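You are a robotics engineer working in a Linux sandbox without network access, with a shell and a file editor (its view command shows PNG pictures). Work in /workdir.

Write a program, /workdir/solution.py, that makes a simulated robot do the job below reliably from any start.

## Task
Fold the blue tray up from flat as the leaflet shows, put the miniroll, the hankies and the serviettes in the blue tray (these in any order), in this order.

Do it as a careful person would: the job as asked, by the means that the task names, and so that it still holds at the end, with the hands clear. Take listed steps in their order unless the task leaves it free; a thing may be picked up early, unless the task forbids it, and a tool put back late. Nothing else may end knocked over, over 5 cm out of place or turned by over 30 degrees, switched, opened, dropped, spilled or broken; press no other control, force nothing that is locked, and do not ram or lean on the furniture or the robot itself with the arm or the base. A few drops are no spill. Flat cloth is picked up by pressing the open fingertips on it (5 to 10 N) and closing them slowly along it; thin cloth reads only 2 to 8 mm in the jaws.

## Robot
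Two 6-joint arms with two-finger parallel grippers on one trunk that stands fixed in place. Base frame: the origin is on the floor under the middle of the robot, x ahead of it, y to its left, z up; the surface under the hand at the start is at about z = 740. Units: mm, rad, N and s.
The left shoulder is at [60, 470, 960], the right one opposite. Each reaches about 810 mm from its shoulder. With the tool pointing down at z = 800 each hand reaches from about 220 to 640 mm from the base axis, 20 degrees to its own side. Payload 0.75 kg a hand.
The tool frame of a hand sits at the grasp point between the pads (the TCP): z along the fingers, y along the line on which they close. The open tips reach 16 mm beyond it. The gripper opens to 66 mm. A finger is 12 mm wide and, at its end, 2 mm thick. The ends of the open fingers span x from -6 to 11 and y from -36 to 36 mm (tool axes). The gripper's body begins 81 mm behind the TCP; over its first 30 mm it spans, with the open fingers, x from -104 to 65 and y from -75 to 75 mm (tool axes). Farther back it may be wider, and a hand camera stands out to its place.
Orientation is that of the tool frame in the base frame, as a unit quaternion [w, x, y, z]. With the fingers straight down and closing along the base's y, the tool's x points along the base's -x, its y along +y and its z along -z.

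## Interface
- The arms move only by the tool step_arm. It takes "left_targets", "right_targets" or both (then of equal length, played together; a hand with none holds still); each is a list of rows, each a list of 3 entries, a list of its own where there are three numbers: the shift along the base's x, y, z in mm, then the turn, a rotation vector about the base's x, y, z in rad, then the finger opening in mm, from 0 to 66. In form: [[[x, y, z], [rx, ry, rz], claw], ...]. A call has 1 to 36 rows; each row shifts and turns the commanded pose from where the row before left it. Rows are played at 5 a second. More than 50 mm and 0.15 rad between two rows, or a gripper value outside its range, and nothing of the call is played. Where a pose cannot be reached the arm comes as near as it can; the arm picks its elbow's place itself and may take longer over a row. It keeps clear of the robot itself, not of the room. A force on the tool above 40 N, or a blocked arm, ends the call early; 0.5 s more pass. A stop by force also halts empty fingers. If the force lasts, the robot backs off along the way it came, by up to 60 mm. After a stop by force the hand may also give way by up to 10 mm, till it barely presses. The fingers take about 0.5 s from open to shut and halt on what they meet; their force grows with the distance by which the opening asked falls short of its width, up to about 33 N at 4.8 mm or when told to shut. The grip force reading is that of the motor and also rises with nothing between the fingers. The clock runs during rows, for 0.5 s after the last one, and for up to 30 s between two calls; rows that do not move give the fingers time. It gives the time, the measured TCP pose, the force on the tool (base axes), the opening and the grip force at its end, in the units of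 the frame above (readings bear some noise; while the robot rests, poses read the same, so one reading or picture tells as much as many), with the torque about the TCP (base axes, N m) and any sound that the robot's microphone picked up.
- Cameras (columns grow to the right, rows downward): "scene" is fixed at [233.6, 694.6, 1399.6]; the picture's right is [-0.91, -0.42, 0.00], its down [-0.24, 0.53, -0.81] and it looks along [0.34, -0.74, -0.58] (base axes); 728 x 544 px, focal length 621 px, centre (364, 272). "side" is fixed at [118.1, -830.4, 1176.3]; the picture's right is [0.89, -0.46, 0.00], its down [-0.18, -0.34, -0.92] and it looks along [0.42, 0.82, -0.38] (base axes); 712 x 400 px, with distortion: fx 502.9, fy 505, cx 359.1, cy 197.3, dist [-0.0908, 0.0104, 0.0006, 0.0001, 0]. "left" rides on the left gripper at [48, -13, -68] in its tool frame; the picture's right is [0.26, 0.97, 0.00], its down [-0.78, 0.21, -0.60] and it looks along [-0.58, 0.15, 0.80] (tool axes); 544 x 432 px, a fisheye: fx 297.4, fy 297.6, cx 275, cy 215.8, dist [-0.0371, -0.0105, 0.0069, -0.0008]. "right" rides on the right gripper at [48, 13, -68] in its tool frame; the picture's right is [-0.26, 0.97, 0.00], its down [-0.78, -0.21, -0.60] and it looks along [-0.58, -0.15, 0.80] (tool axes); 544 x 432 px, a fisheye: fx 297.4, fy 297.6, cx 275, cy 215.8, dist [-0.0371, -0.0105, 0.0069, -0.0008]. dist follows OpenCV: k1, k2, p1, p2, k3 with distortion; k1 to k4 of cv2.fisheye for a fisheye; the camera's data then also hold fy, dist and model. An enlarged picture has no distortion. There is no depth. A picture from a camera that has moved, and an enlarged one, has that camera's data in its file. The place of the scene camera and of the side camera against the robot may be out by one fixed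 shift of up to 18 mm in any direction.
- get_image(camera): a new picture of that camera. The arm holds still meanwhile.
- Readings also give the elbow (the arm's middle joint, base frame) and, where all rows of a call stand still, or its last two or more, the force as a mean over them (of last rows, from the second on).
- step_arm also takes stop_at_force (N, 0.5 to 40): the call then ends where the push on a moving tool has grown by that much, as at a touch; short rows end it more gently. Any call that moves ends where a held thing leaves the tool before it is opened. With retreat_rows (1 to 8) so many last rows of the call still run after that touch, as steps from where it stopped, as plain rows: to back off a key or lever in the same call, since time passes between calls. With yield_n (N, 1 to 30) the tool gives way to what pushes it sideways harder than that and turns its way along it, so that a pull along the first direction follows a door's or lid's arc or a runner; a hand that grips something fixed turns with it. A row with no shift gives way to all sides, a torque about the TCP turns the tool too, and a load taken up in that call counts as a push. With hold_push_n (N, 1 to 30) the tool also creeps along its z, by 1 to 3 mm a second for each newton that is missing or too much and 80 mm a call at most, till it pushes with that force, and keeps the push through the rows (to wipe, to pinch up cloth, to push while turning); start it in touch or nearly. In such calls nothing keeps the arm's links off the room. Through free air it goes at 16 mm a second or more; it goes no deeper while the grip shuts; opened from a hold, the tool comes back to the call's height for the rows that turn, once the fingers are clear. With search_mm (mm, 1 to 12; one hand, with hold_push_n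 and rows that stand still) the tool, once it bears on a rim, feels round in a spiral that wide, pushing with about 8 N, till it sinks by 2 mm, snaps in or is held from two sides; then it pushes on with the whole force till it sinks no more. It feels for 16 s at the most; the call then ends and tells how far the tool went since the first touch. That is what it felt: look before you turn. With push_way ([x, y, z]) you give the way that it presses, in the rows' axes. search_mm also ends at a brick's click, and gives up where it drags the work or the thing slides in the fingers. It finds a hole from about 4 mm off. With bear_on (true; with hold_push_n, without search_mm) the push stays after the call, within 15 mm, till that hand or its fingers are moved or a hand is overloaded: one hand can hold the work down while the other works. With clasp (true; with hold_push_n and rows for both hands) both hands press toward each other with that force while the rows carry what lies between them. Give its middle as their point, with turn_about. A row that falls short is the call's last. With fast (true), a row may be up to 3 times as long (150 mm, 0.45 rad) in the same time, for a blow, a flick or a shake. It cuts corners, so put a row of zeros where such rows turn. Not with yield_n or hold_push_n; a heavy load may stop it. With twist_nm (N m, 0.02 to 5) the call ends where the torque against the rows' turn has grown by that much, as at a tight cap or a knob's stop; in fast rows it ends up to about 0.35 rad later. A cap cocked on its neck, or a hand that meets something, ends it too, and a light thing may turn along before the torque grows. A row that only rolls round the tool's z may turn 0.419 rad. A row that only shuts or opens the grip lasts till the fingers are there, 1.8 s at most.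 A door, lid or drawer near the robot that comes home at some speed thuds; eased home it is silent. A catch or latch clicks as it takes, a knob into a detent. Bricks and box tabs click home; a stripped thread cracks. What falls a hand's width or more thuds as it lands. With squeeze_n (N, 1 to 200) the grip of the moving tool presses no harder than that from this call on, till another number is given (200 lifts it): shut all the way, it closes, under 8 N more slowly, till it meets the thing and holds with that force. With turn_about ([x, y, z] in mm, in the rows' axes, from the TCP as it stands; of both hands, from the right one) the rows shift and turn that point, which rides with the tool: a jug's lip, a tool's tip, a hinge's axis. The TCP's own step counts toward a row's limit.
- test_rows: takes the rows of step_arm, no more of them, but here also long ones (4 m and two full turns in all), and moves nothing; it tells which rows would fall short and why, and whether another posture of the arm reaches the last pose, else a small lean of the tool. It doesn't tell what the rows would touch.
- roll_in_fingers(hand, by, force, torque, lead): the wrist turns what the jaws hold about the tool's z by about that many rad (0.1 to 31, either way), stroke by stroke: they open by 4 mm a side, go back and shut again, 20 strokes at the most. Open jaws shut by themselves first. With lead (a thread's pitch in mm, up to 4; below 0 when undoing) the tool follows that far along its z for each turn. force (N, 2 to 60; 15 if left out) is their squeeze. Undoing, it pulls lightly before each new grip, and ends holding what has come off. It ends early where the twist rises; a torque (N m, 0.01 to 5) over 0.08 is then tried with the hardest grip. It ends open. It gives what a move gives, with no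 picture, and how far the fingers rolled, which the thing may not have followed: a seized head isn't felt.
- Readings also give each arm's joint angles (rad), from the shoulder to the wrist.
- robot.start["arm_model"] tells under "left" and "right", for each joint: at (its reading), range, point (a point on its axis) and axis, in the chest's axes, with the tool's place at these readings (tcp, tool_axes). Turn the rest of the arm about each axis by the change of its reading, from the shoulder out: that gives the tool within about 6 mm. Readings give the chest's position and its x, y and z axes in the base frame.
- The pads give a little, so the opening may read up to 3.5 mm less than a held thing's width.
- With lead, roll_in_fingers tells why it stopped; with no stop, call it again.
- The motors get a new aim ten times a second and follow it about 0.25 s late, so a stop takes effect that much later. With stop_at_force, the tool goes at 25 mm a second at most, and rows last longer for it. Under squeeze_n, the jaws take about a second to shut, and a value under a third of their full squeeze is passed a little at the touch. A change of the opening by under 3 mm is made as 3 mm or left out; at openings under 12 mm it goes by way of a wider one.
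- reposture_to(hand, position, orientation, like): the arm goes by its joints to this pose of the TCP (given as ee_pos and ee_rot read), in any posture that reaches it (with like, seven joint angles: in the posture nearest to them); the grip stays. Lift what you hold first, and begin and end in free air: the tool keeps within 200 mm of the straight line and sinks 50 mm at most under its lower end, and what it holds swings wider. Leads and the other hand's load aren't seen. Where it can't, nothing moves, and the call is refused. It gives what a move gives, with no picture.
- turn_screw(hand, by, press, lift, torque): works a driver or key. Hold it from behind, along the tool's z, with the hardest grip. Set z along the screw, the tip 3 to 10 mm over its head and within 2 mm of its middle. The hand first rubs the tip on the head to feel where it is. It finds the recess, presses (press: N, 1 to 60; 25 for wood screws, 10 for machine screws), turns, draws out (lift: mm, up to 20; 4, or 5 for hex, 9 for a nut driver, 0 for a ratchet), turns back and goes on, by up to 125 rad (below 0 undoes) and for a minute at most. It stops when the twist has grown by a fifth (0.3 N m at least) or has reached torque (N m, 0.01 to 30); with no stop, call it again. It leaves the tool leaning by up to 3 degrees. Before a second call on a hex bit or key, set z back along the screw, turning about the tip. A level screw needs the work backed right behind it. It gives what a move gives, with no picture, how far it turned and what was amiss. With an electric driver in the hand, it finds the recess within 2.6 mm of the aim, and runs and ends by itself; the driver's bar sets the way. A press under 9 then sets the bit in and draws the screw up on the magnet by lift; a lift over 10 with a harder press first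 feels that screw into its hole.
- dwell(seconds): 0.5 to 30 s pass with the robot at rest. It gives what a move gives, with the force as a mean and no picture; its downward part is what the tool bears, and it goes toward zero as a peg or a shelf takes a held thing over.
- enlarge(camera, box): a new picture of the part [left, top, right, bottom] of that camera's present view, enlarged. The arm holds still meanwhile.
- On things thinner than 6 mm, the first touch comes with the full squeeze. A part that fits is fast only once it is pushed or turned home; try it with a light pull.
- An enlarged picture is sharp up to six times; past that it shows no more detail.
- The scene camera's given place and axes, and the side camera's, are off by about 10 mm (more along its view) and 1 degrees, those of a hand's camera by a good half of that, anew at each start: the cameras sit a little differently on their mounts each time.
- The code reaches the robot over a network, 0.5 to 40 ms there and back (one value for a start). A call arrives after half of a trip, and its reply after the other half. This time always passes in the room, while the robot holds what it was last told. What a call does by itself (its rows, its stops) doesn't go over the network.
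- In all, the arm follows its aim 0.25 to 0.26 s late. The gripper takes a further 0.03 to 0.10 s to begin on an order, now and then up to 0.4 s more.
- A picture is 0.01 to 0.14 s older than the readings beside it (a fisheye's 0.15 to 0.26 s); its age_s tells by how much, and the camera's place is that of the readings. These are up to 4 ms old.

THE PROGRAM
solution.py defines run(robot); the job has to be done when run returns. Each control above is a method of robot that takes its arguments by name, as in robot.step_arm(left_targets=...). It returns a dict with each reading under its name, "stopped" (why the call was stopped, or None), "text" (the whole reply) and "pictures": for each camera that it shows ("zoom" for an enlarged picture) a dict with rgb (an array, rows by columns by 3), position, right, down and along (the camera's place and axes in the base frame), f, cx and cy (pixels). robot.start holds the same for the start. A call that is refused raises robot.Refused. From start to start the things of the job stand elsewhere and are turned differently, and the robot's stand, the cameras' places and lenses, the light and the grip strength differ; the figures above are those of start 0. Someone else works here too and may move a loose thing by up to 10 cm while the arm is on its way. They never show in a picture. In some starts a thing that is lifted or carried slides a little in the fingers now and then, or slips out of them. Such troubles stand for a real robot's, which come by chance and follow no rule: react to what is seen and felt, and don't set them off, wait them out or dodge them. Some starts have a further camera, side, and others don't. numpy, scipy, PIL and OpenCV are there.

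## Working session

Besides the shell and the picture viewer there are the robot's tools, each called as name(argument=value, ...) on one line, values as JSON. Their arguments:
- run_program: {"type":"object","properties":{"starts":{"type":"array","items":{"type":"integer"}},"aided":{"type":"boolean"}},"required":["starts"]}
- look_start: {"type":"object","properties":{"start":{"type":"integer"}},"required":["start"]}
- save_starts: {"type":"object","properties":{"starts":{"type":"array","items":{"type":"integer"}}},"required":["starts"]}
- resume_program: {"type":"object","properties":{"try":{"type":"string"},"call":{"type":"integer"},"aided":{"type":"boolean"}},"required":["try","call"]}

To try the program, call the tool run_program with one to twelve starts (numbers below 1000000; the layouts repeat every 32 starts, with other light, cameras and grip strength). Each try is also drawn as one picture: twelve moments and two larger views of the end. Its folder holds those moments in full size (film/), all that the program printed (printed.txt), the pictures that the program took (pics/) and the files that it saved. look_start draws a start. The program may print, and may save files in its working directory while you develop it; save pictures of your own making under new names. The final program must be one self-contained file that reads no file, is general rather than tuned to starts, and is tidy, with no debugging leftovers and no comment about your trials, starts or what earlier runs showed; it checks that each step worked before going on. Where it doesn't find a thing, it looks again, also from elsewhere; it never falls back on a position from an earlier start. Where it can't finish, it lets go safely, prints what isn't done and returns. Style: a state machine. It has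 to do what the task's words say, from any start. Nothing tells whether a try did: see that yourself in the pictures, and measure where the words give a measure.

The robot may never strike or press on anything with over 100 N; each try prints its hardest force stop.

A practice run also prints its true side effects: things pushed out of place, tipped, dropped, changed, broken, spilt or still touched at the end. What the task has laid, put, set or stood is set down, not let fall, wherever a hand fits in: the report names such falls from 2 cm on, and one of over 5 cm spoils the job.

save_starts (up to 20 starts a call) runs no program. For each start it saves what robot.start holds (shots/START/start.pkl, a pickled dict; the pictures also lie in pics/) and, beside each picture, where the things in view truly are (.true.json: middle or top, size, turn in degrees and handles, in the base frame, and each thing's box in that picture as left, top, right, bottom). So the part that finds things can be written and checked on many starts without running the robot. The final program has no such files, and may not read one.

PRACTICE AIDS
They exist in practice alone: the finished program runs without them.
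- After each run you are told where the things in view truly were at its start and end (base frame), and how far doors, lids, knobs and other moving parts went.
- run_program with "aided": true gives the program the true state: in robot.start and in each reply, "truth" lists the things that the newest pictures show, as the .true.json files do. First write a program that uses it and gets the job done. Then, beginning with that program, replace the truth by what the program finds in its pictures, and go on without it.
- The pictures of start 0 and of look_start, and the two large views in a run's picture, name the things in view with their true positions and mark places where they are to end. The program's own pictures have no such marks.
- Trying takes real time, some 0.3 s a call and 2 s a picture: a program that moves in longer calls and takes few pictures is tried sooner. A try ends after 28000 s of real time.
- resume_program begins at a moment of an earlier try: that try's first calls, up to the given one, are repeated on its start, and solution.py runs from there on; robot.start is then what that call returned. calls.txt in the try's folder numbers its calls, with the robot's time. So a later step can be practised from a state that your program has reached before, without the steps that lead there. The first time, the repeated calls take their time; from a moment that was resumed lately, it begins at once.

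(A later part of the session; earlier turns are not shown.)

```bash
cd /workdir && cat src/b_see.py; cat dev/d0.py dev/t7.py dev/std.sh dev/b.sh
```

```text
# ---------------------------------------------------------------- pictures

CELL = 8.0
MAP = np.stack(np.meshgrid(np.arange(80, 900, CELL), np.arange(-680, 681, CELL), TABLE, indexing="ij"), -1)[:, :, 0]


def climb(state, spread, score, rounds, loyalty=0):
    """Tries each number of `state` within its spread, ever finer, and keeps the best score."""
    home = state.copy()
    for width in 0.55 ** np.arange(rounds):
        for index in np.flatnonzero(spread):
            values = state[index] + spread[index] * width * np.linspace(-1, 1, 13)
            away = abs(values - home[index]) / spread[index]
            values, scores = values[away <= 1.001], []
            for state[index] in values:
                scores.append(score())
            state[index] = values[np.argmax(scores - loyalty * away[away <= 1.001])]


class Camera:
    """A camera and how far it truly sits from its given place (shift, turn)."""

    def __init__(self, arm=None):
        self.arm = arm
        self.error = np.zeros(6)
        self.doubt = np.repeat([6, rad(0.5)] if arm else [15, rad(1.2)], 3)


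class Picture:
    """A picture sorted into colours, with the geometry to project into it."""

    def __init__(self, data, camera):
        self.data, self.camera, self.arm = data, camera, camera.arm
        u, _, v = np.linalg.svd(np.c_[data["right"], data["down"], data["along"]])
        self.given = np.array(data["position"], float), u @ v
        self.q = self.arm.read_q if self.arm else None
        self.slack = np.zeros(6)
        rgb = cv2.GaussianBlur(data["rgb"].astype(np.float32), (0, 0), 0.7)
        red, green, blue = np.moveaxis(np.log(rgb + 8), -1, 0)
        self.shape = red.shape
        self.bright = rgb.max(-1)
        self.cool, self.green = blue - red, green - (red + blue) / 2
        self.blueness = (rgb[..., 2] - rgb[..., 0]) / (rgb[..., 2] + rgb[..., 0] + 20)
        vivid = np.median(np.r_[self.cool[self.cool > 0.45], np.zeros(500)])
        self.blue = ((self.cool > max(0.26, 0.38 * vivid))
                     & (self.green > -0.08) & (self.green < 0.12 + 0.12 * self.cool))
        self.warm = (self.cool < -0.14) & (self.bright > 25)
        self.place()
        self.clear = self.beside_fingers()
        self.blue &= self.clear
        self.warm &= self.clear
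        self.sort_against_table(rgb[..., 1])
        self.vote = cv2.resize(self.blue.astype(np.float32) - self.warm, None, fx=0.25, fy=0.25,
                               interpolation=cv2.INTER_AREA)

    def beside_fingers(self):
        """Mask without the hand's own fingers, which a colour cast can make pass for card or table."""
        if not self.arm:
            return np.ones(self.shape, bool)
        tip, R = self.arm.where(FINGERTIP), self.arm.axes()
        outlines = [self.project(tip + finger_points(self.arm.width, side)[:-6] @ R.T) for side in (-1, 1)]
        return self.cover([cv2.convexHull(outline.astype(np.float32))[:, 0] for outline in outlines]) == 0

    def sort_against_table(self, light):
        """Masks for wood, wrappers and labels, judged against the table's own colour."""
        pixels = self.project(MAP[20:70, 20:150])
        on_table = self.at(self.warm, pixels, False)
        tint, cast, shade, peak = (
            np.median(self.at(layer, pixels)[on_table]) if on_table.sum() > 30 else usual
            for layer, usual in ((self.cool, -0.6), (self.green, 0.04), (light, 130), (self.bright, 170)))
        cool, green, lit = self.cool - tint, self.green - cast, self.bright > 25
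        self.glaring = peak > 230
        self.warm &= (self.cool < 0.65 * tint) | (self.bright > 0.7 * peak)
        self.paint = {
            "orange": (self.bright > 60) & ((cool < -0.9) | (cool < 0.1) & (green + 0.13 * cool < -0.075)),
            "green": lit & (cool > 0.2) & (green > 0.13 + 0.12 * cool),
            "purple": lit & (self.cool > 0.1) & (green < -0.13)}
        self.wood = (lit & (self.cool < 0.6 * tint) & (abs(green + 0.13 * cool) < 0.055)
                     & ~self.paint["orange"])
        self.floor = lit & (abs(self.cool) < -0.6 * tint) & self.clear
        self.label = (self.cool > 0.55 * tint) & (self.cool < 0.26) & (light > shade)

    def place(self):
        """Works out where the camera truly was, from the errors as now known."""
        position, axes = self.given
        self.mount = np.eye(3)
        if self.arm:
            read_tcp, read_R = self.arm.chain(self.q)[:2]
            tcp, self.mount, *self.joints = self.arm.chain(self.q + self.arm.offset + self.slack)
            swing = self.mount @ read_R.T
            position, axes = tcp + swing @ (position - read_tcp), swing @ axes
        self.position = position + self.mount @ self.camera.error[:3]
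        self.axes = turn(self.mount @ self.camera.error[3:]) @ axes

    def project(self, points):
        data = self.data
        x, y, z = np.moveaxis((points - self.position) @ self.axes, -1, 0)
        if data.get("model") == "fisheye":
            r = np.maximum(np.hypot(x, y), 1e-9)
            angle = np.minimum(np.arctan2(r, z), 1.5)
            scale = angle * np.polyval([*data["dist"][::-1], 1], angle ** 2) / r
        else:
            scale = 1 / np.maximum(z, 1)
        return np.stack([data["cx"] + data["f"] * x * scale,
                         data["cy"] + data.get("fy", data["f"]) * y * scale], -1)

    def mm_per_pixel(self, point):
        return norm(point - self.position) / self.data["f"]

    def at(self, layer, pixels, outside=0):
        """A layer's nearest values at some pixels."""
        u, v = np.moveaxis(np.rint(pixels).astype(int), -1, 0)
        inside = (u >= 0) & (v >= 0) & (u < self.shape[1]) & (v < self.shape[0])
        return np.where(inside, layer[v * inside, u * inside], outside)

    def cover(self, polygons, scale=1.0):
        """Mask of what the polygons (in pixels) cover."""
        mask = np.zeros(self.shape if scale == 1 else self.vote.shape, np.uint8)
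        for polygon in polygons:
            corners = np.clip((polygon + 0.5) * scale - 0.5, -9000, 9000) * 16
            cv2.fillPoly(mask, [corners.astype(np.int32)], 1, shift=4)
        return mask

    def blue_edges(self, pixels, normals, reach):
        """Along each normal: how far off blue ends on something warm, and whether it does."""
        steps = np.arange(-reach - 3, reach + 3.1, 0.5)
        u, v = np.moveaxis(pixels[:, None] + normals[:, None] * steps[:, None], -1, 0)
        line = ndimage.map_coordinates(self.blueness, [v, u], order=1, cval=0)
        blue, warm = (self.at(layer, np.stack([u, v], -1), False) for layer in (self.blue, self.warm))
        steps, fall = steps[6:-6], np.maximum(line[:, 4:-8] - line[:, 8:-4], 0)
        score = fall * (blue[:, :-12] & warm[:, 12:]) * (1 - 0.4 * abs(steps) / reach)
        weight = (fall * (abs(steps - steps[score.argmax(1), None]) <= 1.5)) ** 2
        return weight @ steps / np.maximum(weight.sum(1), 1e-9), score.max(1) > 0.05


# ---------------------------------------------------------------- the tray

CARD = 2.8
WALL_HINGE, WALL_EDGE, EAR_HINGE = 66.5, 130.5, 105.0
END_HINGE, TOP_HINGE, INNER_HINGE, INNER_EDGE = 108.4, 171.4, 178.1, 240.6


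def blank_panels():
    """name: (parent, a point on the hinge, the way away from it, corners), parents first."""
    strip = lambda a, y0, b, y1: np.array([(-a, y0), (a, y0), (b, y1), (-b, y1)])
    panels = {"base": (None, None, None, strip(WALL_HINGE, -END_HINGE, WALL_HINGE, END_HINGE))}
    for sx in (-1, 1):
        corners = strip(104.5, sx * WALL_HINGE, 104.5, sx * WALL_EDGE)[:, ::-1]
        panels["wall", sx] = "base", sx * WALL_HINGE * X, sx * X, corners
        for sy in (-1, 1):
            corners = np.array([(68.5, 104.5), (128.3, 104.5), (126.4, 143), (112.7, 167.8), (71, 167.8)])
            panels["ear", sx, sy] = ("wall", sx), sy * EAR_HINGE * Y, sy * Y, corners * (sx, sy)
    for sy in (-1, 1):
        parent = "base"
        for name, a, y0, b, y1 in (("outer", 67, END_HINGE, 67, TOP_HINGE),
                                   ("top", 66, TOP_HINGE, 65, INNER_HINGE),
                                   ("inner", 63.7, INNER_HINGE, 62.2, INNER_EDGE)):
            panels[name, sy] = parent, sy * y0 * Y, sy * Y, strip(a, sy * y0, b, sy * y1)
            parent = name, sy
    return panels


def panel_rims(spacing=11):
    """Points round all panels: place, way along the rim, panel number, whether at a corner."""
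    rows = []
    for number, (*_, corners) in enumerate(PANELS.values()):
        for a, b in zip(corners, np.roll(corners, -1, 0)):
            count = int(np.ceil(norm(b - a) / spacing))
            rows += [(np.r_[a + (b - a) * i / count, 0], np.r_[unit(b - a), 0], number, i == 0)
                     for i in range(count)]
    return [np.array(column) for column in zip(*rows)]


PANELS = blank_panels()
HINGES = list(PANELS)[1:]
RIM, RIM_WAY, RIM_PANEL, RIM_CORNER = panel_rims()
PANEL_STARTS = np.flatnonzero(np.diff(RIM_PANEL)) + 1


def hangs_on(panel, hinge):
    return panel is not None and (panel == hinge or hangs_on(PANELS[panel][0], hinge))


CARRIED = np.array([[hangs_on(panel, hinge) for hinge in HINGES] for panel in PANELS])


class Tray:
    """The tray as x, y, yaw and the angles of its twelve creases."""

    def __init__(self, x=0.0, y=0.0, yaw=0.0):
        self.state = np.r_[x, y, yaw, np.zeros(len(HINGES))]

    def __getitem__(self, hinge):
        return float(deg(self.state[3 + HINGES.index(hinge)]))

    def __setitem__(self, hinge, degrees):
        self.state[3 + HINGES.index(hinge)] = rad(degrees)

    def moved(self, pose):
        other = Tray()
        other.state = np.r_[pose, self.state[3:]]
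        return other

    @property
    def axes(self):
        return turn(Z * self.state[2])

    def at(self, x, y, z):
        """A place in the tray's axes, z above the table, in the base frame."""
        return np.r_[self.state[:2], TABLE] + self.axes @ [x, y, z]

    def local(self, point):
        return (point - self.at(0, 0, 0)) @ self.axes

    def frames(self):
        """Turn and shift of each panel, and an axis and a point for each crease."""
        frames, creases = {"base": (self.axes, self.at(0, 0, CARD / 2))}, []
        for hinge, angle in zip(HINGES, self.state[3:]):
            parent, point, away, _ = PANELS[hinge]
            R, t = frames[parent]
            axis = np.array([away[1], -away[0], 0])
            folded = R @ turn(axis * angle)
            frames[hinge] = folded, t + (R - folded) @ point
            creases.append((R @ axis, t + R @ point))
        return [np.array(column) for column in (*zip(*frames.values()), *zip(*creases))]

    def rim(self, eye):
        """The rim points on the faces that look toward `eye`, and the rim's ways."""
        R, t = self.frames()[:2]
        facing = np.sign(np.sum((eye - t) * R[:, :, 2], 1))[:, None]
        t = t + facing * R[:, :, 2] * CARD / 2
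        R = R[RIM_PANEL]
        return np.einsum("nij,nj->ni", R, RIM) + t[RIM_PANEL], np.einsum("nij,nj->ni", R, RIM_WAY)

    def overlap(self, pictures):
        """Blue less table-coloured area (mm2) that the tray would cover in the pictures."""
        total = 0.0
        for picture in pictures:
            pixels = picture.project(self.rim(picture.position)[0])
            mask = picture.cover(np.split(pixels, PANEL_STARTS), 0.25)
            total += cv2.sumElems(mask * picture.vote)[0] * (4 * picture.mm_per_pixel(self.at(0, 0, 0))) ** 2
        return total

    def silhouette(self, picture):
        """Rim points on the outline in a picture: numbers, pixels and outward normals.

        Panels seen edge-on show their brown rim instead of a blue face, and are left out.
        """
        points, ways = self.rim(picture.position)
        pixels = picture.project(points)
        polygons = np.split(pixels, PANEL_STARTS)
        mask = picture.cover(polygons)
        edge_on = [abs(unit(rim.mean(0) - picture.position) @ R[:, 2]) < 0.14
                   for rim, R in zip(np.split(points, PANEL_STARTS), self.frames()[0])]
        normals = (picture.project(points + ways) - pixels)[:, ::-1] * [1, -1]
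        normals /= np.maximum(np.linalg.norm(normals, axis=1), 1e-9)[:, None]
        covered = lambda away: picture.at(mask, pixels + normals * away, 2)
        normals *= np.where(covered(2.5) == 1, -1, 1)[:, None]
        gap = 6 / picture.mm_per_pixel(self.at(0, 0, 0)) + 3
        unclear = cv2.dilate(picture.cover(itertools.compress(polygons, edge_on)), np.ones((2 * int(gap),) * 2))
        chosen = np.flatnonzero((covered(-2.5) == 1) & (covered(2.5) == 0) & (covered(gap) == 0)
                                & (picture.at(unclear, pixels) == 0) & ~RIM_CORNER)
        return chosen, pixels[chosen], normals[chosen]

    def match(self, picture, reach):
        """Outline points paired with the edges seen within `reach` mm of them."""
        chosen, pixels, normals = self.silhouette(picture)
        if len(chosen) == 0:
            return chosen, pixels, normals
        reach = np.clip(np.round(reach / picture.mm_per_pixel(self.at(0, 0, 0))), 3, 45)
        off, found = picture.blue_edges(pixels, normals, reach)
        return chosen[found], (pixels + normals * off[:, None])[found], normals[found]

    def agreement(self, pictures):
        """How many outline points the pictures bear out, and how many they speak against."""
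        good = bad = 0
        for picture in pictures:
            _, pixels, normals = self.silhouette(picture)
            margin = normals * (4 / picture.mm_per_pixel(self.at(0, 0, 0)) + 1)
            look = lambda layer, side: picture.at(layer, pixels + side * margin, False)
            good += np.sum(look(picture.blue, -1) & look(picture.warm, 1))
            bad += np.sum(look(picture.warm, -1) | look(picture.blue, 1))
        return good, bad


# ---------------------------------------------------------------- fitting

JOINT_DOUBT = rad([2, 1, 1, 5, 1.5, 5])
JOINT_SLACK = rad([0.3, 0.15, 0.15, 0.5, 0.4, 0.5])


def levers(points, pulls, axes, pivots):
    """Effect of small turns about some axes on residuals that grow along `pulls`."""
    return np.einsum("nkj,kj->nk", np.cross(points[:, None] - pivots, pulls[:, None]), axes)


class Fit:
    """Least squares on the tray's outline in some pictures.

    The tray's state and a little slack in the joints of each picture are always free;
    with `calibrating`, so are the errors of the arms and cameras.
    """

    def __init__(self, tray, expected, doubt, pictures, calibrating=False):
        self.tray, self.pictures = tray, pictures
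        self.blocks = [(tray.state, expected, doubt)]
        self.blocks += [(picture.slack, 0, JOINT_SLACK) for picture in pictures if picture.arm]
        self.arms = []
        if calibrating:
            cameras = list(dict.fromkeys(picture.camera for picture in pictures))
            self.arms = [camera.arm for camera in cameras if camera.arm]
            self.blocks += [(camera.error, 0, camera.doubt) for camera in cameras]
            self.blocks += [(arm.offset, 0, JOINT_DOUBT) for arm in self.arms]
        self.doubt = np.concatenate([doubt for _, _, doubt in self.blocks])

    def rows(self, *parts):
        """Jacobian rows from (block, columns) pairs; blocks that are not free drop out."""
        given = {id(block): columns for block, columns in parts}
        count = len(parts[0][1])
        return np.hstack([given.get(id(block), np.zeros((count, len(block)))) for block, _, _ in self.blocks])

    def edge_terms(self, picture, chosen, edges, normals, tolerance):
        tray, scale = self.tray, picture.mm_per_pixel(self.tray.at(0, 0, 0))
        points = tray.rim(picture.position)[0][chosen]
        miss = lambda shift: np.sum((picture.project(points + shift) - edges) * normals, 1)
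        error = miss(0)
        pulls = np.stack([miss(axis) - error for axis in np.eye(3)], 1)
        creases = levers(points, pulls, *tray.frames()[2:]) * CARRIED[RIM_PANEL[chosen]]
        parts = [(tray.state, np.c_[pulls[:, :2], levers(points, pulls, Z[None], tray.at(0, 0, 0)), creases]),
                 (picture.camera.error,
                  -np.c_[pulls @ picture.mount, levers(points, pulls, picture.mount.T, picture.position)])]
        if picture.arm:
            joints = -levers(points, pulls, *picture.joints)
            parts += [(picture.slack, joints), (picture.arm.offset, joints)]
        weight = 1 / np.hypot(0.6, 0.6 / scale) / np.hypot(1, error * scale / tolerance)
        return self.rows(*parts) * weight[:, None], error * weight

    def arm_terms(self):
        """The fingertips are never far from where they are read."""
        doubt = np.array([5, 5, 3.0])
        for arm in self.arms:
            read = np.array([400, SIDE[arm.name] * 120, TABLE])
            tcp, R, axes, pivots = arm.chain(arm.solve(read + FINGERTIP, posture(-X)) + arm.offset)
            tip = tcp + R @ FINGERTIP
            yield self.rows((arm.offset, np.cross(axes, tip - pivots).T)) / doubt[:, None], (tip - read) / doubt

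    def run(self, reaches):
        """Pairs the outline with edges within ever shorter reaches (mm) and solves."""
        for reach in reaches:
            matches = [self.tray.match(picture, reach) for picture in self.pictures]
            for tolerance in (reach / 2, reach / 4):
                terms = [self.edge_terms(picture, *match, max(tolerance, 1))
                         for picture, match in zip(self.pictures, matches)]
                J, error = map(np.concatenate, zip(*terms, *self.arm_terms()))
                J = J * self.doubt
                prior = np.concatenate([(block - mean) / doubt for block, mean, doubt in self.blocks])
                step = -np.linalg.solve(J.T @ J + np.eye(len(prior)), J.T @ error + prior) * self.doubt
                for block, _, _ in self.blocks:
                    block += step[:len(block)]
                    step = step[len(block):]
                for picture in self.pictures:
                    picture.place()


def footprint(polygons, half):
    """Raster of polygons seen from above, `half` cells to each side of the origin."""
    mask = np.zeros(2 * np.broadcast_to(half, 2) + 1, np.uint8)
    for polygon in polygons:
        corners = (polygon[:, :2] / CELL + half)[:, ::-1]
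        cv2.fillPoly(mask, [np.rint(corners * 16).astype(np.int32)], 1, shift=4)
    return mask


def find_tray(tray, pictures):
    """Puts the tray where its plan view best covers blue and is ringed by the table."""
    votes = np.zeros(MAP.shape[:2], np.float32)
    for picture in pictures:
        votes += picture.at(picture.blue * 1.0 - picture.warm, picture.project(MAP))
    best = -np.inf
    for yaw in rad(np.arange(-90, 90, 5)):
        inside = footprint(np.split(tray.moved([0, 0, yaw]).rim(Z * 1e4)[0], PANEL_STARTS), 38)
        template = 2.0 * inside - cv2.dilate(inside, np.ones((9, 9), np.uint8))
        score = cv2.filter2D(votes, -1, template, borderType=cv2.BORDER_CONSTANT)
        if score.max() > best:
            best, pose = score.max(), [*MAP.reshape(-1, 3)[score.argmax(), :2], yaw]
    tray.state[:3] = pose
import pickle,sys,time,glob,json
sys.path.insert(0,'dev'); from geo import start,truth; from v1 import true_tray
exec(''.join(open(f).read() for f in sorted(glob.glob('src/*.py'))))
np.set_printoptions(precision=1,suppress=True,linewidth=220,floatmode='fixed',sign=' ')
FLAT=np.r_[40,40,.2,np.full(12,1e-4)]
def load(s):
    log,pics,T=pickle.load(open(f'runs/047_start{s}/cal.pkl','rb')); S=start(s)
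    arms={h:Arm(h,S) for h in SIDE}; cams={h:Camera(arms[h]) for h in SIDE}; cams['scene']=Camera(); P=[]
    A=lambda c:(lambda u,_,v:u@v)(*np.linalg.svd(np.c_[c['right'],c['down'],c['along']]))
    for h,c,_ in pics:
        if h in arms:
            a=arms[h]; p0,R0=Arm(h,S).read_pose; m=R0.T@(S['pictures'][h]['position']-p0); M=R0.T@A(S['pictures'][h]); R=A(c)@M.T
            a.read_q=a.solve(c['position']-R@m,R)
        P.append(Picture(c,cams[h]))
    return arms,cams,P
def load0(s):
    S=start(s); arms={h:Arm(h,S) for h in SIDE}; cams={h:Camera(arms[h]) for h in SIDE}; cams['scene']=Camera()
    return arms,cams,[Picture(S['pictures'][c],cams[c]) for c in ('scene','left','right')]
def things(): return [Thing('hankies','green',(105,50,26)),Thing('serviettes','orange',(100,52,36)),Thing('miniroll','purple',(52,52,98),True)]
def paintim(p,w=375):
    im=p.data['rgb'].copy(); m=im//3; m[p.wood]=(110,80,30); m[p.blue]=(0,0,200)
    for n,c in (('orange',(255,120,0)),('green',(0,255,0)),('purple',(255,0,255))): m[p.paint[n]]=c
    return np.vstack([cv2.resize(x,(w,int(w*.78)),interpolation=cv2.INTER_AREA) for x in (im,m)])[...,::-1]
def drawim(tray,p,w=380,th=()):
    im=p.data['rgb'].copy(); k,px,n=tray.silhouette(p); k2,_,_=tray.match(p,3)
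    for i,u in zip(k,px): cv2.circle(im,tuple((u*16).astype(int)),32,(0,255,0) if i in k2 else (255,0,0),-1,cv2.LINE_AA,4)
    for t in th: cv2.polylines(im,[cv2.convexHull(np.clip(p.project(t.hull()),-2000,2000).astype(np.int32))],True,(255,255,0),1)
    return cv2.resize(im,(w,int(w*.79)),interpolation=cv2.INTER_AREA)[...,::-1]
def tile(ims,cols,f='my/a.png'):
    ims=list(ims)
    while len(ims)%cols: ims.append(ims[0]*0)
    cv2.imwrite(f,np.vstack([np.hstack(ims[i:i+cols]) for i in range(0,len(ims),cols)]))
import types
_m=types.ModuleType('solmod'); _m.__dict__.update(globals()); sys.modules['solmod']=_m
NAMES = {('wall', -1): 'front wall', ('wall', 1): 'back wall'}
for _sy, _s in ((1, 'left'), (-1, 'right')):
    NAMES |= {('ear', -1, _sy): _s + ' front ear', ('ear', 1, _sy): _s + ' back ear', ('outer', _sy): _s + ' outer wall', ('top', _sy): _s + ' wall top', ('inner', _sy): _s + ' inner wall'}
def looked(run,n=None):
    f=glob.glob(f'runs/{run}*/look_{n:03d}.pkl')[0] if n is not None else run
    before,a,k,after,T,P,th=pickle.load(open(f,'rb')); pics=[]
    for d,c,q in P:
        if c.arm: c.arm.read_q=q
        pics.append(Picture(d,c))
    tr=Tray(); tr.state=after.copy(); tt=Tray(); t=T.get('blue tray')
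    if t:
        tt.state[:3]=*t['centre'][:2],rad(wrapped(t['yaw']+90,180))
        for h,nm in NAMES.items(): tt[h]=T.get('blue tray '+nm,{}).get('now',0)
    return types.SimpleNamespace(before=before,a=a,k=k,tray=tr,true=tt,T=T,pics=pics,th=th)
def runpics(run,names):
    """Pictures by file name, with the calibration of the run's last look"""
    from PIL import Image
    d=glob.glob(f'runs/{run}*')[0]; L=looked(sorted(glob.glob(d+'/look_*.pkl'))[-1]); S=start(int(d.split('start')[-1])%32)
    cams={(p.arm.name if p.arm else 'scene'):p.camera for p in L.pics}; P=[]
    A=lambda c:(lambda u,_,v:u@v)(*np.linalg.svd(np.c_[c['right'],c['down'],c['along']]))
    for n in names:
        h=n.split('_')[1]; c=json.load(open(f'{d}/pics/{n}.json')); c['rgb']=np.array(Image.open(f'{d}/pics/{n}.png').convert('RGB'))
        if h!='scene':
            a=cams[h].arm; p0,R0=Arm(h,S).read_pose; m=R0.T@(S['pictures'][h]['position']-p0); M=R0.T@A(S['pictures'][h]); R=A(c)@M.T
            a.read_q=a.solve(c['position']-R@m,R); a.width=66
        P.append(Picture(c,cams[h]))
    return P
exec(open('dev/d0.py').read())
def phases(t,th,done):
    P=[[[crease_step(('wall',sx),sy) for sy in (-1,1)] for sx in (-1,1) if t['wall',sx]<9]+[[crease_step(('inner',sy),sy)] for sy in (-1,1) if t['inner',sy]<9],
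       [[wall_step(sx,sy,max(t['wall',sx],15),147) for sy in (-1,1)] for sx in (-1,1) if t['wall',sx]<84],
       [[ear_step(sx,sy,90,-28)] for sy in (-1,1) for sx in (-1,1) if t['ear',sx,sy]<78],
       [[end_step(sy,0,0,15)] for sy in (-1,1) if t['outer',sy]<80]]
    a=pack_step(th[0],-1,(-50,22)); b=pack_step(th[2],1,(60,)); a.poses+=b.poses
    return [p for p in P if p]+[[[a]]]
tot=[0,0]
for s in (map(int,sys.argv[1:]) if len(sys.argv)>1 else range(32)):
    st,edge,cl,ts=pickle.load(open(f'my/lay{s}.pkl','rb')); T=truth(s); t=Tray(); t.state=st.copy(); th=things()
    for k in th: k.state=np.r_[T[k.name]['centre'][:2],rad(T[k.name]['yaw'])]
    class tb: pass
    edge={6:364,22:312,7:306,31:312}.get(s,edge); tb.edge=edge; tb.clutter=lambda th:[d for d in cl if abs(d[1])<280 and d[0]>edge+330]
    o='%2d e%d (%d %d %d)'%(s,edge,*t.state[:2],deg(t.state[2])); t0=time.time()
    for it in range(30):
        R=Room(t,tb,th); P=phases(t,th,0); c=[(R.here(k).min(),k) for job in P[0] for k in job]; ok=[k for m,k in c if m>=0]
        if ok:
            k=ok[0]; o+=' '+k.kind[0]+(k.hand[0] if k.kind in('crease','wall') and k.part[0]=='wall' else '')
            if k.kind=='pack': break
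            if k.kind=='crease': t[k.part]=15
            if k.kind=='wall':
                t[k.part]=90
                for sy in (-1,1): t['ear',k.part[1],sy]=-28
            if k.kind=='ear': t[k.part]=90
            if k.kind=='end':
                for n in ('outer','top','inner'): t[n,k.part[1]]=90
            continue
        pose,room,block=R.choose(P)
        if block:
            for b in block: o+=' PARK-'+b.name[:3]; b.state[1]=np.sign(b.state[1])*600; tot[1]+=1
            continue
        o+=' D(%d %d %d|%d)'%(*pose[:2],round(deg(pose[2])),room); tot[0]+=1
        if norm(t.state[:3]-pose)<1e-6: o+=' STUCK'; break
        t.state[:3]=pose
    print(o,'%.0fs'%(time.time()-t0),flush=True)
print(tot)
#!/bin/bash
/workdir/dev/b.sh "spy.t>900 or job.tries['recovering from a jolt or a slip']>4 or max([0]+[v for k,v in job.tries.items() if str(k)[:4] in ('crea','rais','fold','clos')])>3" "$@"
#!/bin/bash
# b.sh final | b.sh [STOP_AT lambda] [checkpoint file]
cd /workdir; cat src/*.py > solution.py
if [ "$1" != final ]; then
  cat dev/wrap.py >> solution.py
  [ -n "$1" ] && echo "STOP_AT = lambda job, name, spy: $1" >> solution.py
  [ -n "$2" ] && echo "RESUME = '$(cat $2)'" >> solution.py
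  [ -n "$3" ] && echo "PATCH = '''$3'''" >> solution.py
fi
python3 -c "import ast;ast.parse(open('solution.py').read())" && wc -l solution.py
```

```bash
cd /workdir && ls runs | tail -12; grep -h -i "out of reach" runs/061*/log.txt | cut -c1-400 | head -8; grep -h -i "out of reach" runs/061*/calls.txt | cut -c1-500 | head -5; cat dev/wrap.py
```

```text
050_start128
051_start128
052_start128
053_start128
054_start34
054_start38
055_start51
055_start66
056_start33
056_start83
061_start50
061_start83
     !! left hand out of reach, approached as far as the arm can: row 7 (row 7: joint 2 at its end (1 is at the shoulder); short by 8.0 mm and 0.017 rad)
     !! right hand out of reach, approached as far as the arm can: row 5 (row 5: joint 2 at its end (1 is at the shoulder); short by 31.0 mm and 0.0 rad)
     !! right hand out of reach, approached as far as the arm can: row 1 (row 1: joint 2 at its end (1 is at the shoulder); short by 18.0 mm and 0.017 rad)
     !! right hand out of reach, approached as far as the arm can: row 1 (row 1: joint 2 at its end (1 is at the shoulder); short by 13.0 mm and 0.035 rad)
     !! right hand out of reach, approached as far as the arm can: row 5 (row 5: joint 2 at its end (1 is at the shoulder); short by 30.0 mm and 0.0 rad)
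     !! right hand out of reach, approached as far as the arm can: row 1 (row 1: joint 2 at its end (1 is at the shoulder); short by 10.0 mm and 0.017 rad)
     !! right hand out of reach, approached as far as the arm can: row 1 (row 1: joint 2 at its end (1 is at the shoulder); short by 13.0 mm and 0.035 rad)
     !! right hand out of reach, approached as far as the arm can: row 4 (row 4: joint 2 at its end (1 is at the shoulder); short by 10.0 mm and 0.0 rad)


# ======== development wrapper
import pickle, base64, traceback, time as _time, sys as _sys
np.set_printoptions(precision=1, suppress=True, linewidth=250, floatmode='fixed', sign=' ')
RESUME = None
STOP_AT = None
PATCH = ''
_NAMES = {('wall', -1): 'front wall', ('wall', 1): 'back wall'}
for _sy, _s in ((1, 'left'), (-1, 'right')):
    _NAMES |= {('ear', -1, _sy): _s + ' front ear', ('ear', 1, _sy): _s + ' back ear', ('outer', _sy): _s + ' outer wall', ('top', _sy): _s + ' wall top', ('inner', _sy): _s + ' inner wall'}
class Spy:
    def __init__(s, robot):
        s.r = robot; s.start = robot.start; s.Refused = robot.Refused; s.n = 0; s.T = {}; s.t = 0; s.job = None; s.fresh = set(); s.f = open('log.txt', 'w', buffering=1); s.note(robot.start); s.npic = 0; s.g = open('moves.pkl', 'wb')
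    def log(s, *a): print(*a, file=s.f)
    def note(s, r):
        s.t = r.get('t', s.t); s.fresh = set()
        for t in r.get('truth') or []: s.T[t['name']] = t; s.fresh.add(t['name'])
        extra = [l for l in r.get('text', '').split('\n') if l and not l.startswith(('left_', 'right_', 't:', 'chest', 'left joints', 'right joints', 'stops so far'))]
        if extra and 'left_ee_pos' in r and s.n: s.log('     !!', ' | '.join(extra)[:300])
        return r
    def step_arm(s, **k):
        s.n += 1; r = s.r.step_arm(**k)
        pickle.dump((s.n, k, {a: b for a, b in r.items() if a != 'pictures'}, {h: (m.q, m.offset, m.heading, m.push, m.sent, m.tip) for h, m in s.job.arms.items()}), s.g); s.g.flush()
        return s.note(r)
    def dwell(s, **k): s.n += 1; return s.note(s.r.dwell(**k))
    def get_image(s, **k): s.n += 1; s.npic += 1; return s.note(s.r.get_image(**k))
    def angles(s, belief=None):
        o = ''
        for h, n in _NAMES.items():
            t = s.T.get('blue tray ' + n); a = t['now'] if t else 0; b = belief[h] if belief else 0
            if abs(a) > 1.5 or abs(b) > 1.5: o += ' ' + ''.join(x[0] for x in n.split()) + '=%.0f' % a + ('/%.0f' % b if belief else '')
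        return o
def run(robot):
    import types; m = types.ModuleType('solmod'); m.__dict__.update(globals()); _sys.modules['solmod'] = m
    for c in list(globals().values()):
        if isinstance(c, type) and c.__module__ == __name__: c.__module__ = 'solmod'
    spy = Spy(robot)
    if RESUME:
        job = Job.__new__(Job); spy.n, spy.T, d = pickle.loads(base64.b64decode(RESUME)); job.__dict__ = d
        job.robot = job.hands.body.robot = spy; job.hands.go = job.hands.body.go; job.survey = job.decide; job.hands.body.take(robot.start) if 'left_ee_pos' in robot.start else 0
    else: job = Job(spy)
    exec(PATCH); spy.job = job; body = job.hands.body; go0 = body.go; w0 = _time.time()
    def go(paths, *a, **k):
        try: go0(paths, *a, **k)
        finally:
            f = _sys._getframe(1)
            while f.f_code.co_name in ('<lambda>', 'follow', 'carry'): f = f.f_back
            A = job.tray.axes; o = '   %3d t%.0f %s' % (spy.n, spy.t, f.f_code.co_name)
            for h in paths:
                m = job.arms[h]; o += ' %s%s lag%s r%.1f F%s q%.1f w%.1f' % (h[0], job.tray.local(m.where()), m.lag() @ A, deg(norm(turn_of(m.axes() @ m.R.T))), np.round(m.force @ A).astype(int), (m.torque @ np.cross(Z, -A @ job.step.outward) if f.f_code.co_name == 'crease' else norm(m.torque)), m.width) + (' p%.0f' % norm(m.push) if norm(m.push) else '')
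            spy.log(o + (spy.angles() if f.f_code.co_name in ('crease', 'raise_wall', 'fold_ear', 'close_end') else ''))
    job.hands.go = go
    def report():
        t = spy.T.get('blue tray'); s = job.tray.state; o = '  SEE tray %s' % (s[:3] * [1, 1, 57.3])
        if t: o += ' err %s' % np.r_[s[:2] - t['centre'][:2], wrapped(deg(s[2]) - t['yaw'] - 90, 180)]
        o += spy.angles(job.tray)
        if job.pictures: o += ' agree %s' % [tuple(map(int, job.tray.agreement([p]))) for p in job.pictures[:3]]
        for k in job.things:
            t = spy.T.get(k.name); o += ' | %s%s' % (k.name[0], '' if k.known else '?') + ('%s' % np.round(k.state[:2] - t['centre'][:2]).astype(int) if t else '%s' % np.round(k.state[:2])) + ('' if k.size == k.rests[0] else 'R')
        spy.log(o)
    look0 = job.look; nlook = [0]
    def look(*a, **k):
        before = job.tray.state.copy(); th = [(t.state.copy(), t.size, t.known) for t in job.things]
        try: look0(*a, **k)
        finally:
            report(); pickle.dump((before, a, k, job.tray.state.copy(), dict(spy.T), [(p.data, p.camera, p.q) for p in job.pictures], th), open('look_%03d.pkl' % spy.n, 'wb'))
    job.look = look
    enter0 = job.enter
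    def enter(state):
        name = state.__name__; st = job.step
        spy.log('%d t%.0f w%.0f STATE %s' % (spy.n, spy.t, _time.time() - w0, name), (st.kind, st.part, st.hand) if st and name == 'approach' else '', job.goal * [1, 1, 57.3] if name == 'drag' else '', job.thing.name if name == 'fetch' else '')
        if name == 'decide':
            d = {k: v for k, v in job.__dict__.items() if k not in ('robot', 'look', 'enter', 'survey')}; d['pictures'] = []; d['step'] = Step(st.kind, st.part, st.hand) if st else None
            body.robot = None; job.hands.go = None
            open('ck_%03d.txt' % spy.n, 'w').write(base64.b64encode(pickle.dumps((spy.n, spy.T, d))).decode()); body.robot = spy; job.hands.go = go
        if STOP_AT and STOP_AT(job, name, spy): raise GiveUp('development stop')
        nxt = enter0(state)
        if name == 'survey':
            report()
            for h, m in job.arms.items(): spy.log('  cal', h, deg(m.offset), job.cameras[h].error[:3])
            spy.log('  edge', job.table and job.table.edge)
        if name == 'fetch': report()
        return nxt
    job.enter = enter
    try: job.run()
    except Exception: spy.log(traceback.format_exc()); print(traceback.format_exc()[-900:])
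    print('t', spy.t, 'calls', spy.n, 'pics', spy.npic, {k: v for k, v in job.tries.items() if v > 1})
```

```bash
cd /workdir; cat dev/sub.py dev/g.sh
```

```text
def sub(f,a,b):
    f='/workdir/src/'+{'a':'a_arm','b':'b_see','c':'c_things','d':'d_steps','e':'e_hands','f':'f_job'}[f]+'.py'
    s=open(f).read(); assert s.count(a)==1,(f,a,s.count(a)); open(f,'w').write(s.replace(a,b))
def between(f,a,b,new):
    f='/workdir/src/'+{'a':'a_arm','b':'b_see','c':'c_things','d':'d_steps','e':'e_hands','f':'f_job'}[f]+'.py'
    s=open(f).read(); assert s.count(a)==1,(a,s.count(a)); i=s.index(a); j=s.index(b,i); open(f,'w').write(s[:i]+new+s[j:])
#!/bin/bash
# g.sh FROM TO RUN[_startN]: compact log between call numbers
f=$(ls -d /workdir/runs/${3:-}* | tail -1); awk -v a=${1:-0} -v b=${2:-9999} '{n=($1 ~ /^[0-9]+$/)?$1+0:n} n>=a && n<=b' $f/log.txt | sed -E 's/ +/ /g; s/\[ /[/g; s/ \(the readings are.*//; s/the force on the tool passed its limit at//' | cut -c1-${W:-190}
```

```bash
cd /workdir && grep -n -E '!!' runs/061_start50/log.txt | cut -c1-200 | head -20; grep -E 'STATE (approach|drag|recover|fetch|pull|set_|finish)' runs/061_start50/log.txt | cut -c1-120 | head -60
```

```text
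19:     !! left hand out of reach, approached as far as the arm can: row 7 (row 7: joint 2 at its end (1 is at the shoulder); short by 8.0 mm and 0.017 rad)
89:     !! stopped in row 2 (right hand): the force on the tool passed its limit at 40 N (the readings are from after the stop); the commanded pose is now the measured one
263:     !! heard: click, click
298:     !! stopped in row 4 (right hand): the force on the tool passed its limit at 42 N (the readings are from after the stop); the commanded pose is now the measured one
324:     !! heard: click, click
25 t22 w49 STATE approach ('drag', None, None)  
31 t34 w63 STATE drag  [390.0 -40.0  20.0] 
36 t43 w84 STATE approach ('crease', ('wall', -1), 'right')  
59 t72 w137 STATE approach ('crease', ('inner', -1), 'right')  
77 t100 w185 STATE approach ('crease', ('wall', 1), 'left')  
96 t131 w234 STATE recover   
102 t138 w246 STATE approach ('crease', ('inner', 1), 'left')  
126 t170 w303 STATE approach ('wall', ('wall', 1), 'left')  
145 t204 w354 STATE approach ('wall', ('wall', -1), 'right')  
164 t236 w401 STATE approach ('ear', ('ear', -1, -1), 'right')  
182 t264 w451 STATE approach ('ear', ('ear', 1, 1), 'left')  
200 t296 w513 STATE approach ('drag', None, None)  
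207 t307 w528 STATE drag  [390.0 -20.0  -5.0] 
212 t313 w544 STATE approach ('ear', ('ear', 1, -1), 'right')  
229 t343 w599 STATE approach ('ear', ('ear', -1, 1), 'left')  
247 t372 w658 STATE approach ('end', ('inner', 1), 'left')  
278 t425 w749 STATE approach ('end', ('inner', -1), 'right')  
298 t465 w822 STATE recover   
304 t472 w834 STATE approach ('end', ('inner', -1), 'right')  
333 t509 w899 STATE fetch   serviettes
341 t522 w914 STATE set_in_tray   
355 t536 w936 STATE fetch   hankies
362 t548 w948 STATE recover   
368 t554 w958 STATE fetch   hankies
375 t565 w973 STATE recover   
381 t570 w983 STATE fetch   hankies
388 t580 w996 STATE set_in_tray   
402 t596 w1026 STATE fetch   miniroll
409 t607 w1038 STATE set_in_tray   
423 t621 w1066 STATE finish   
```

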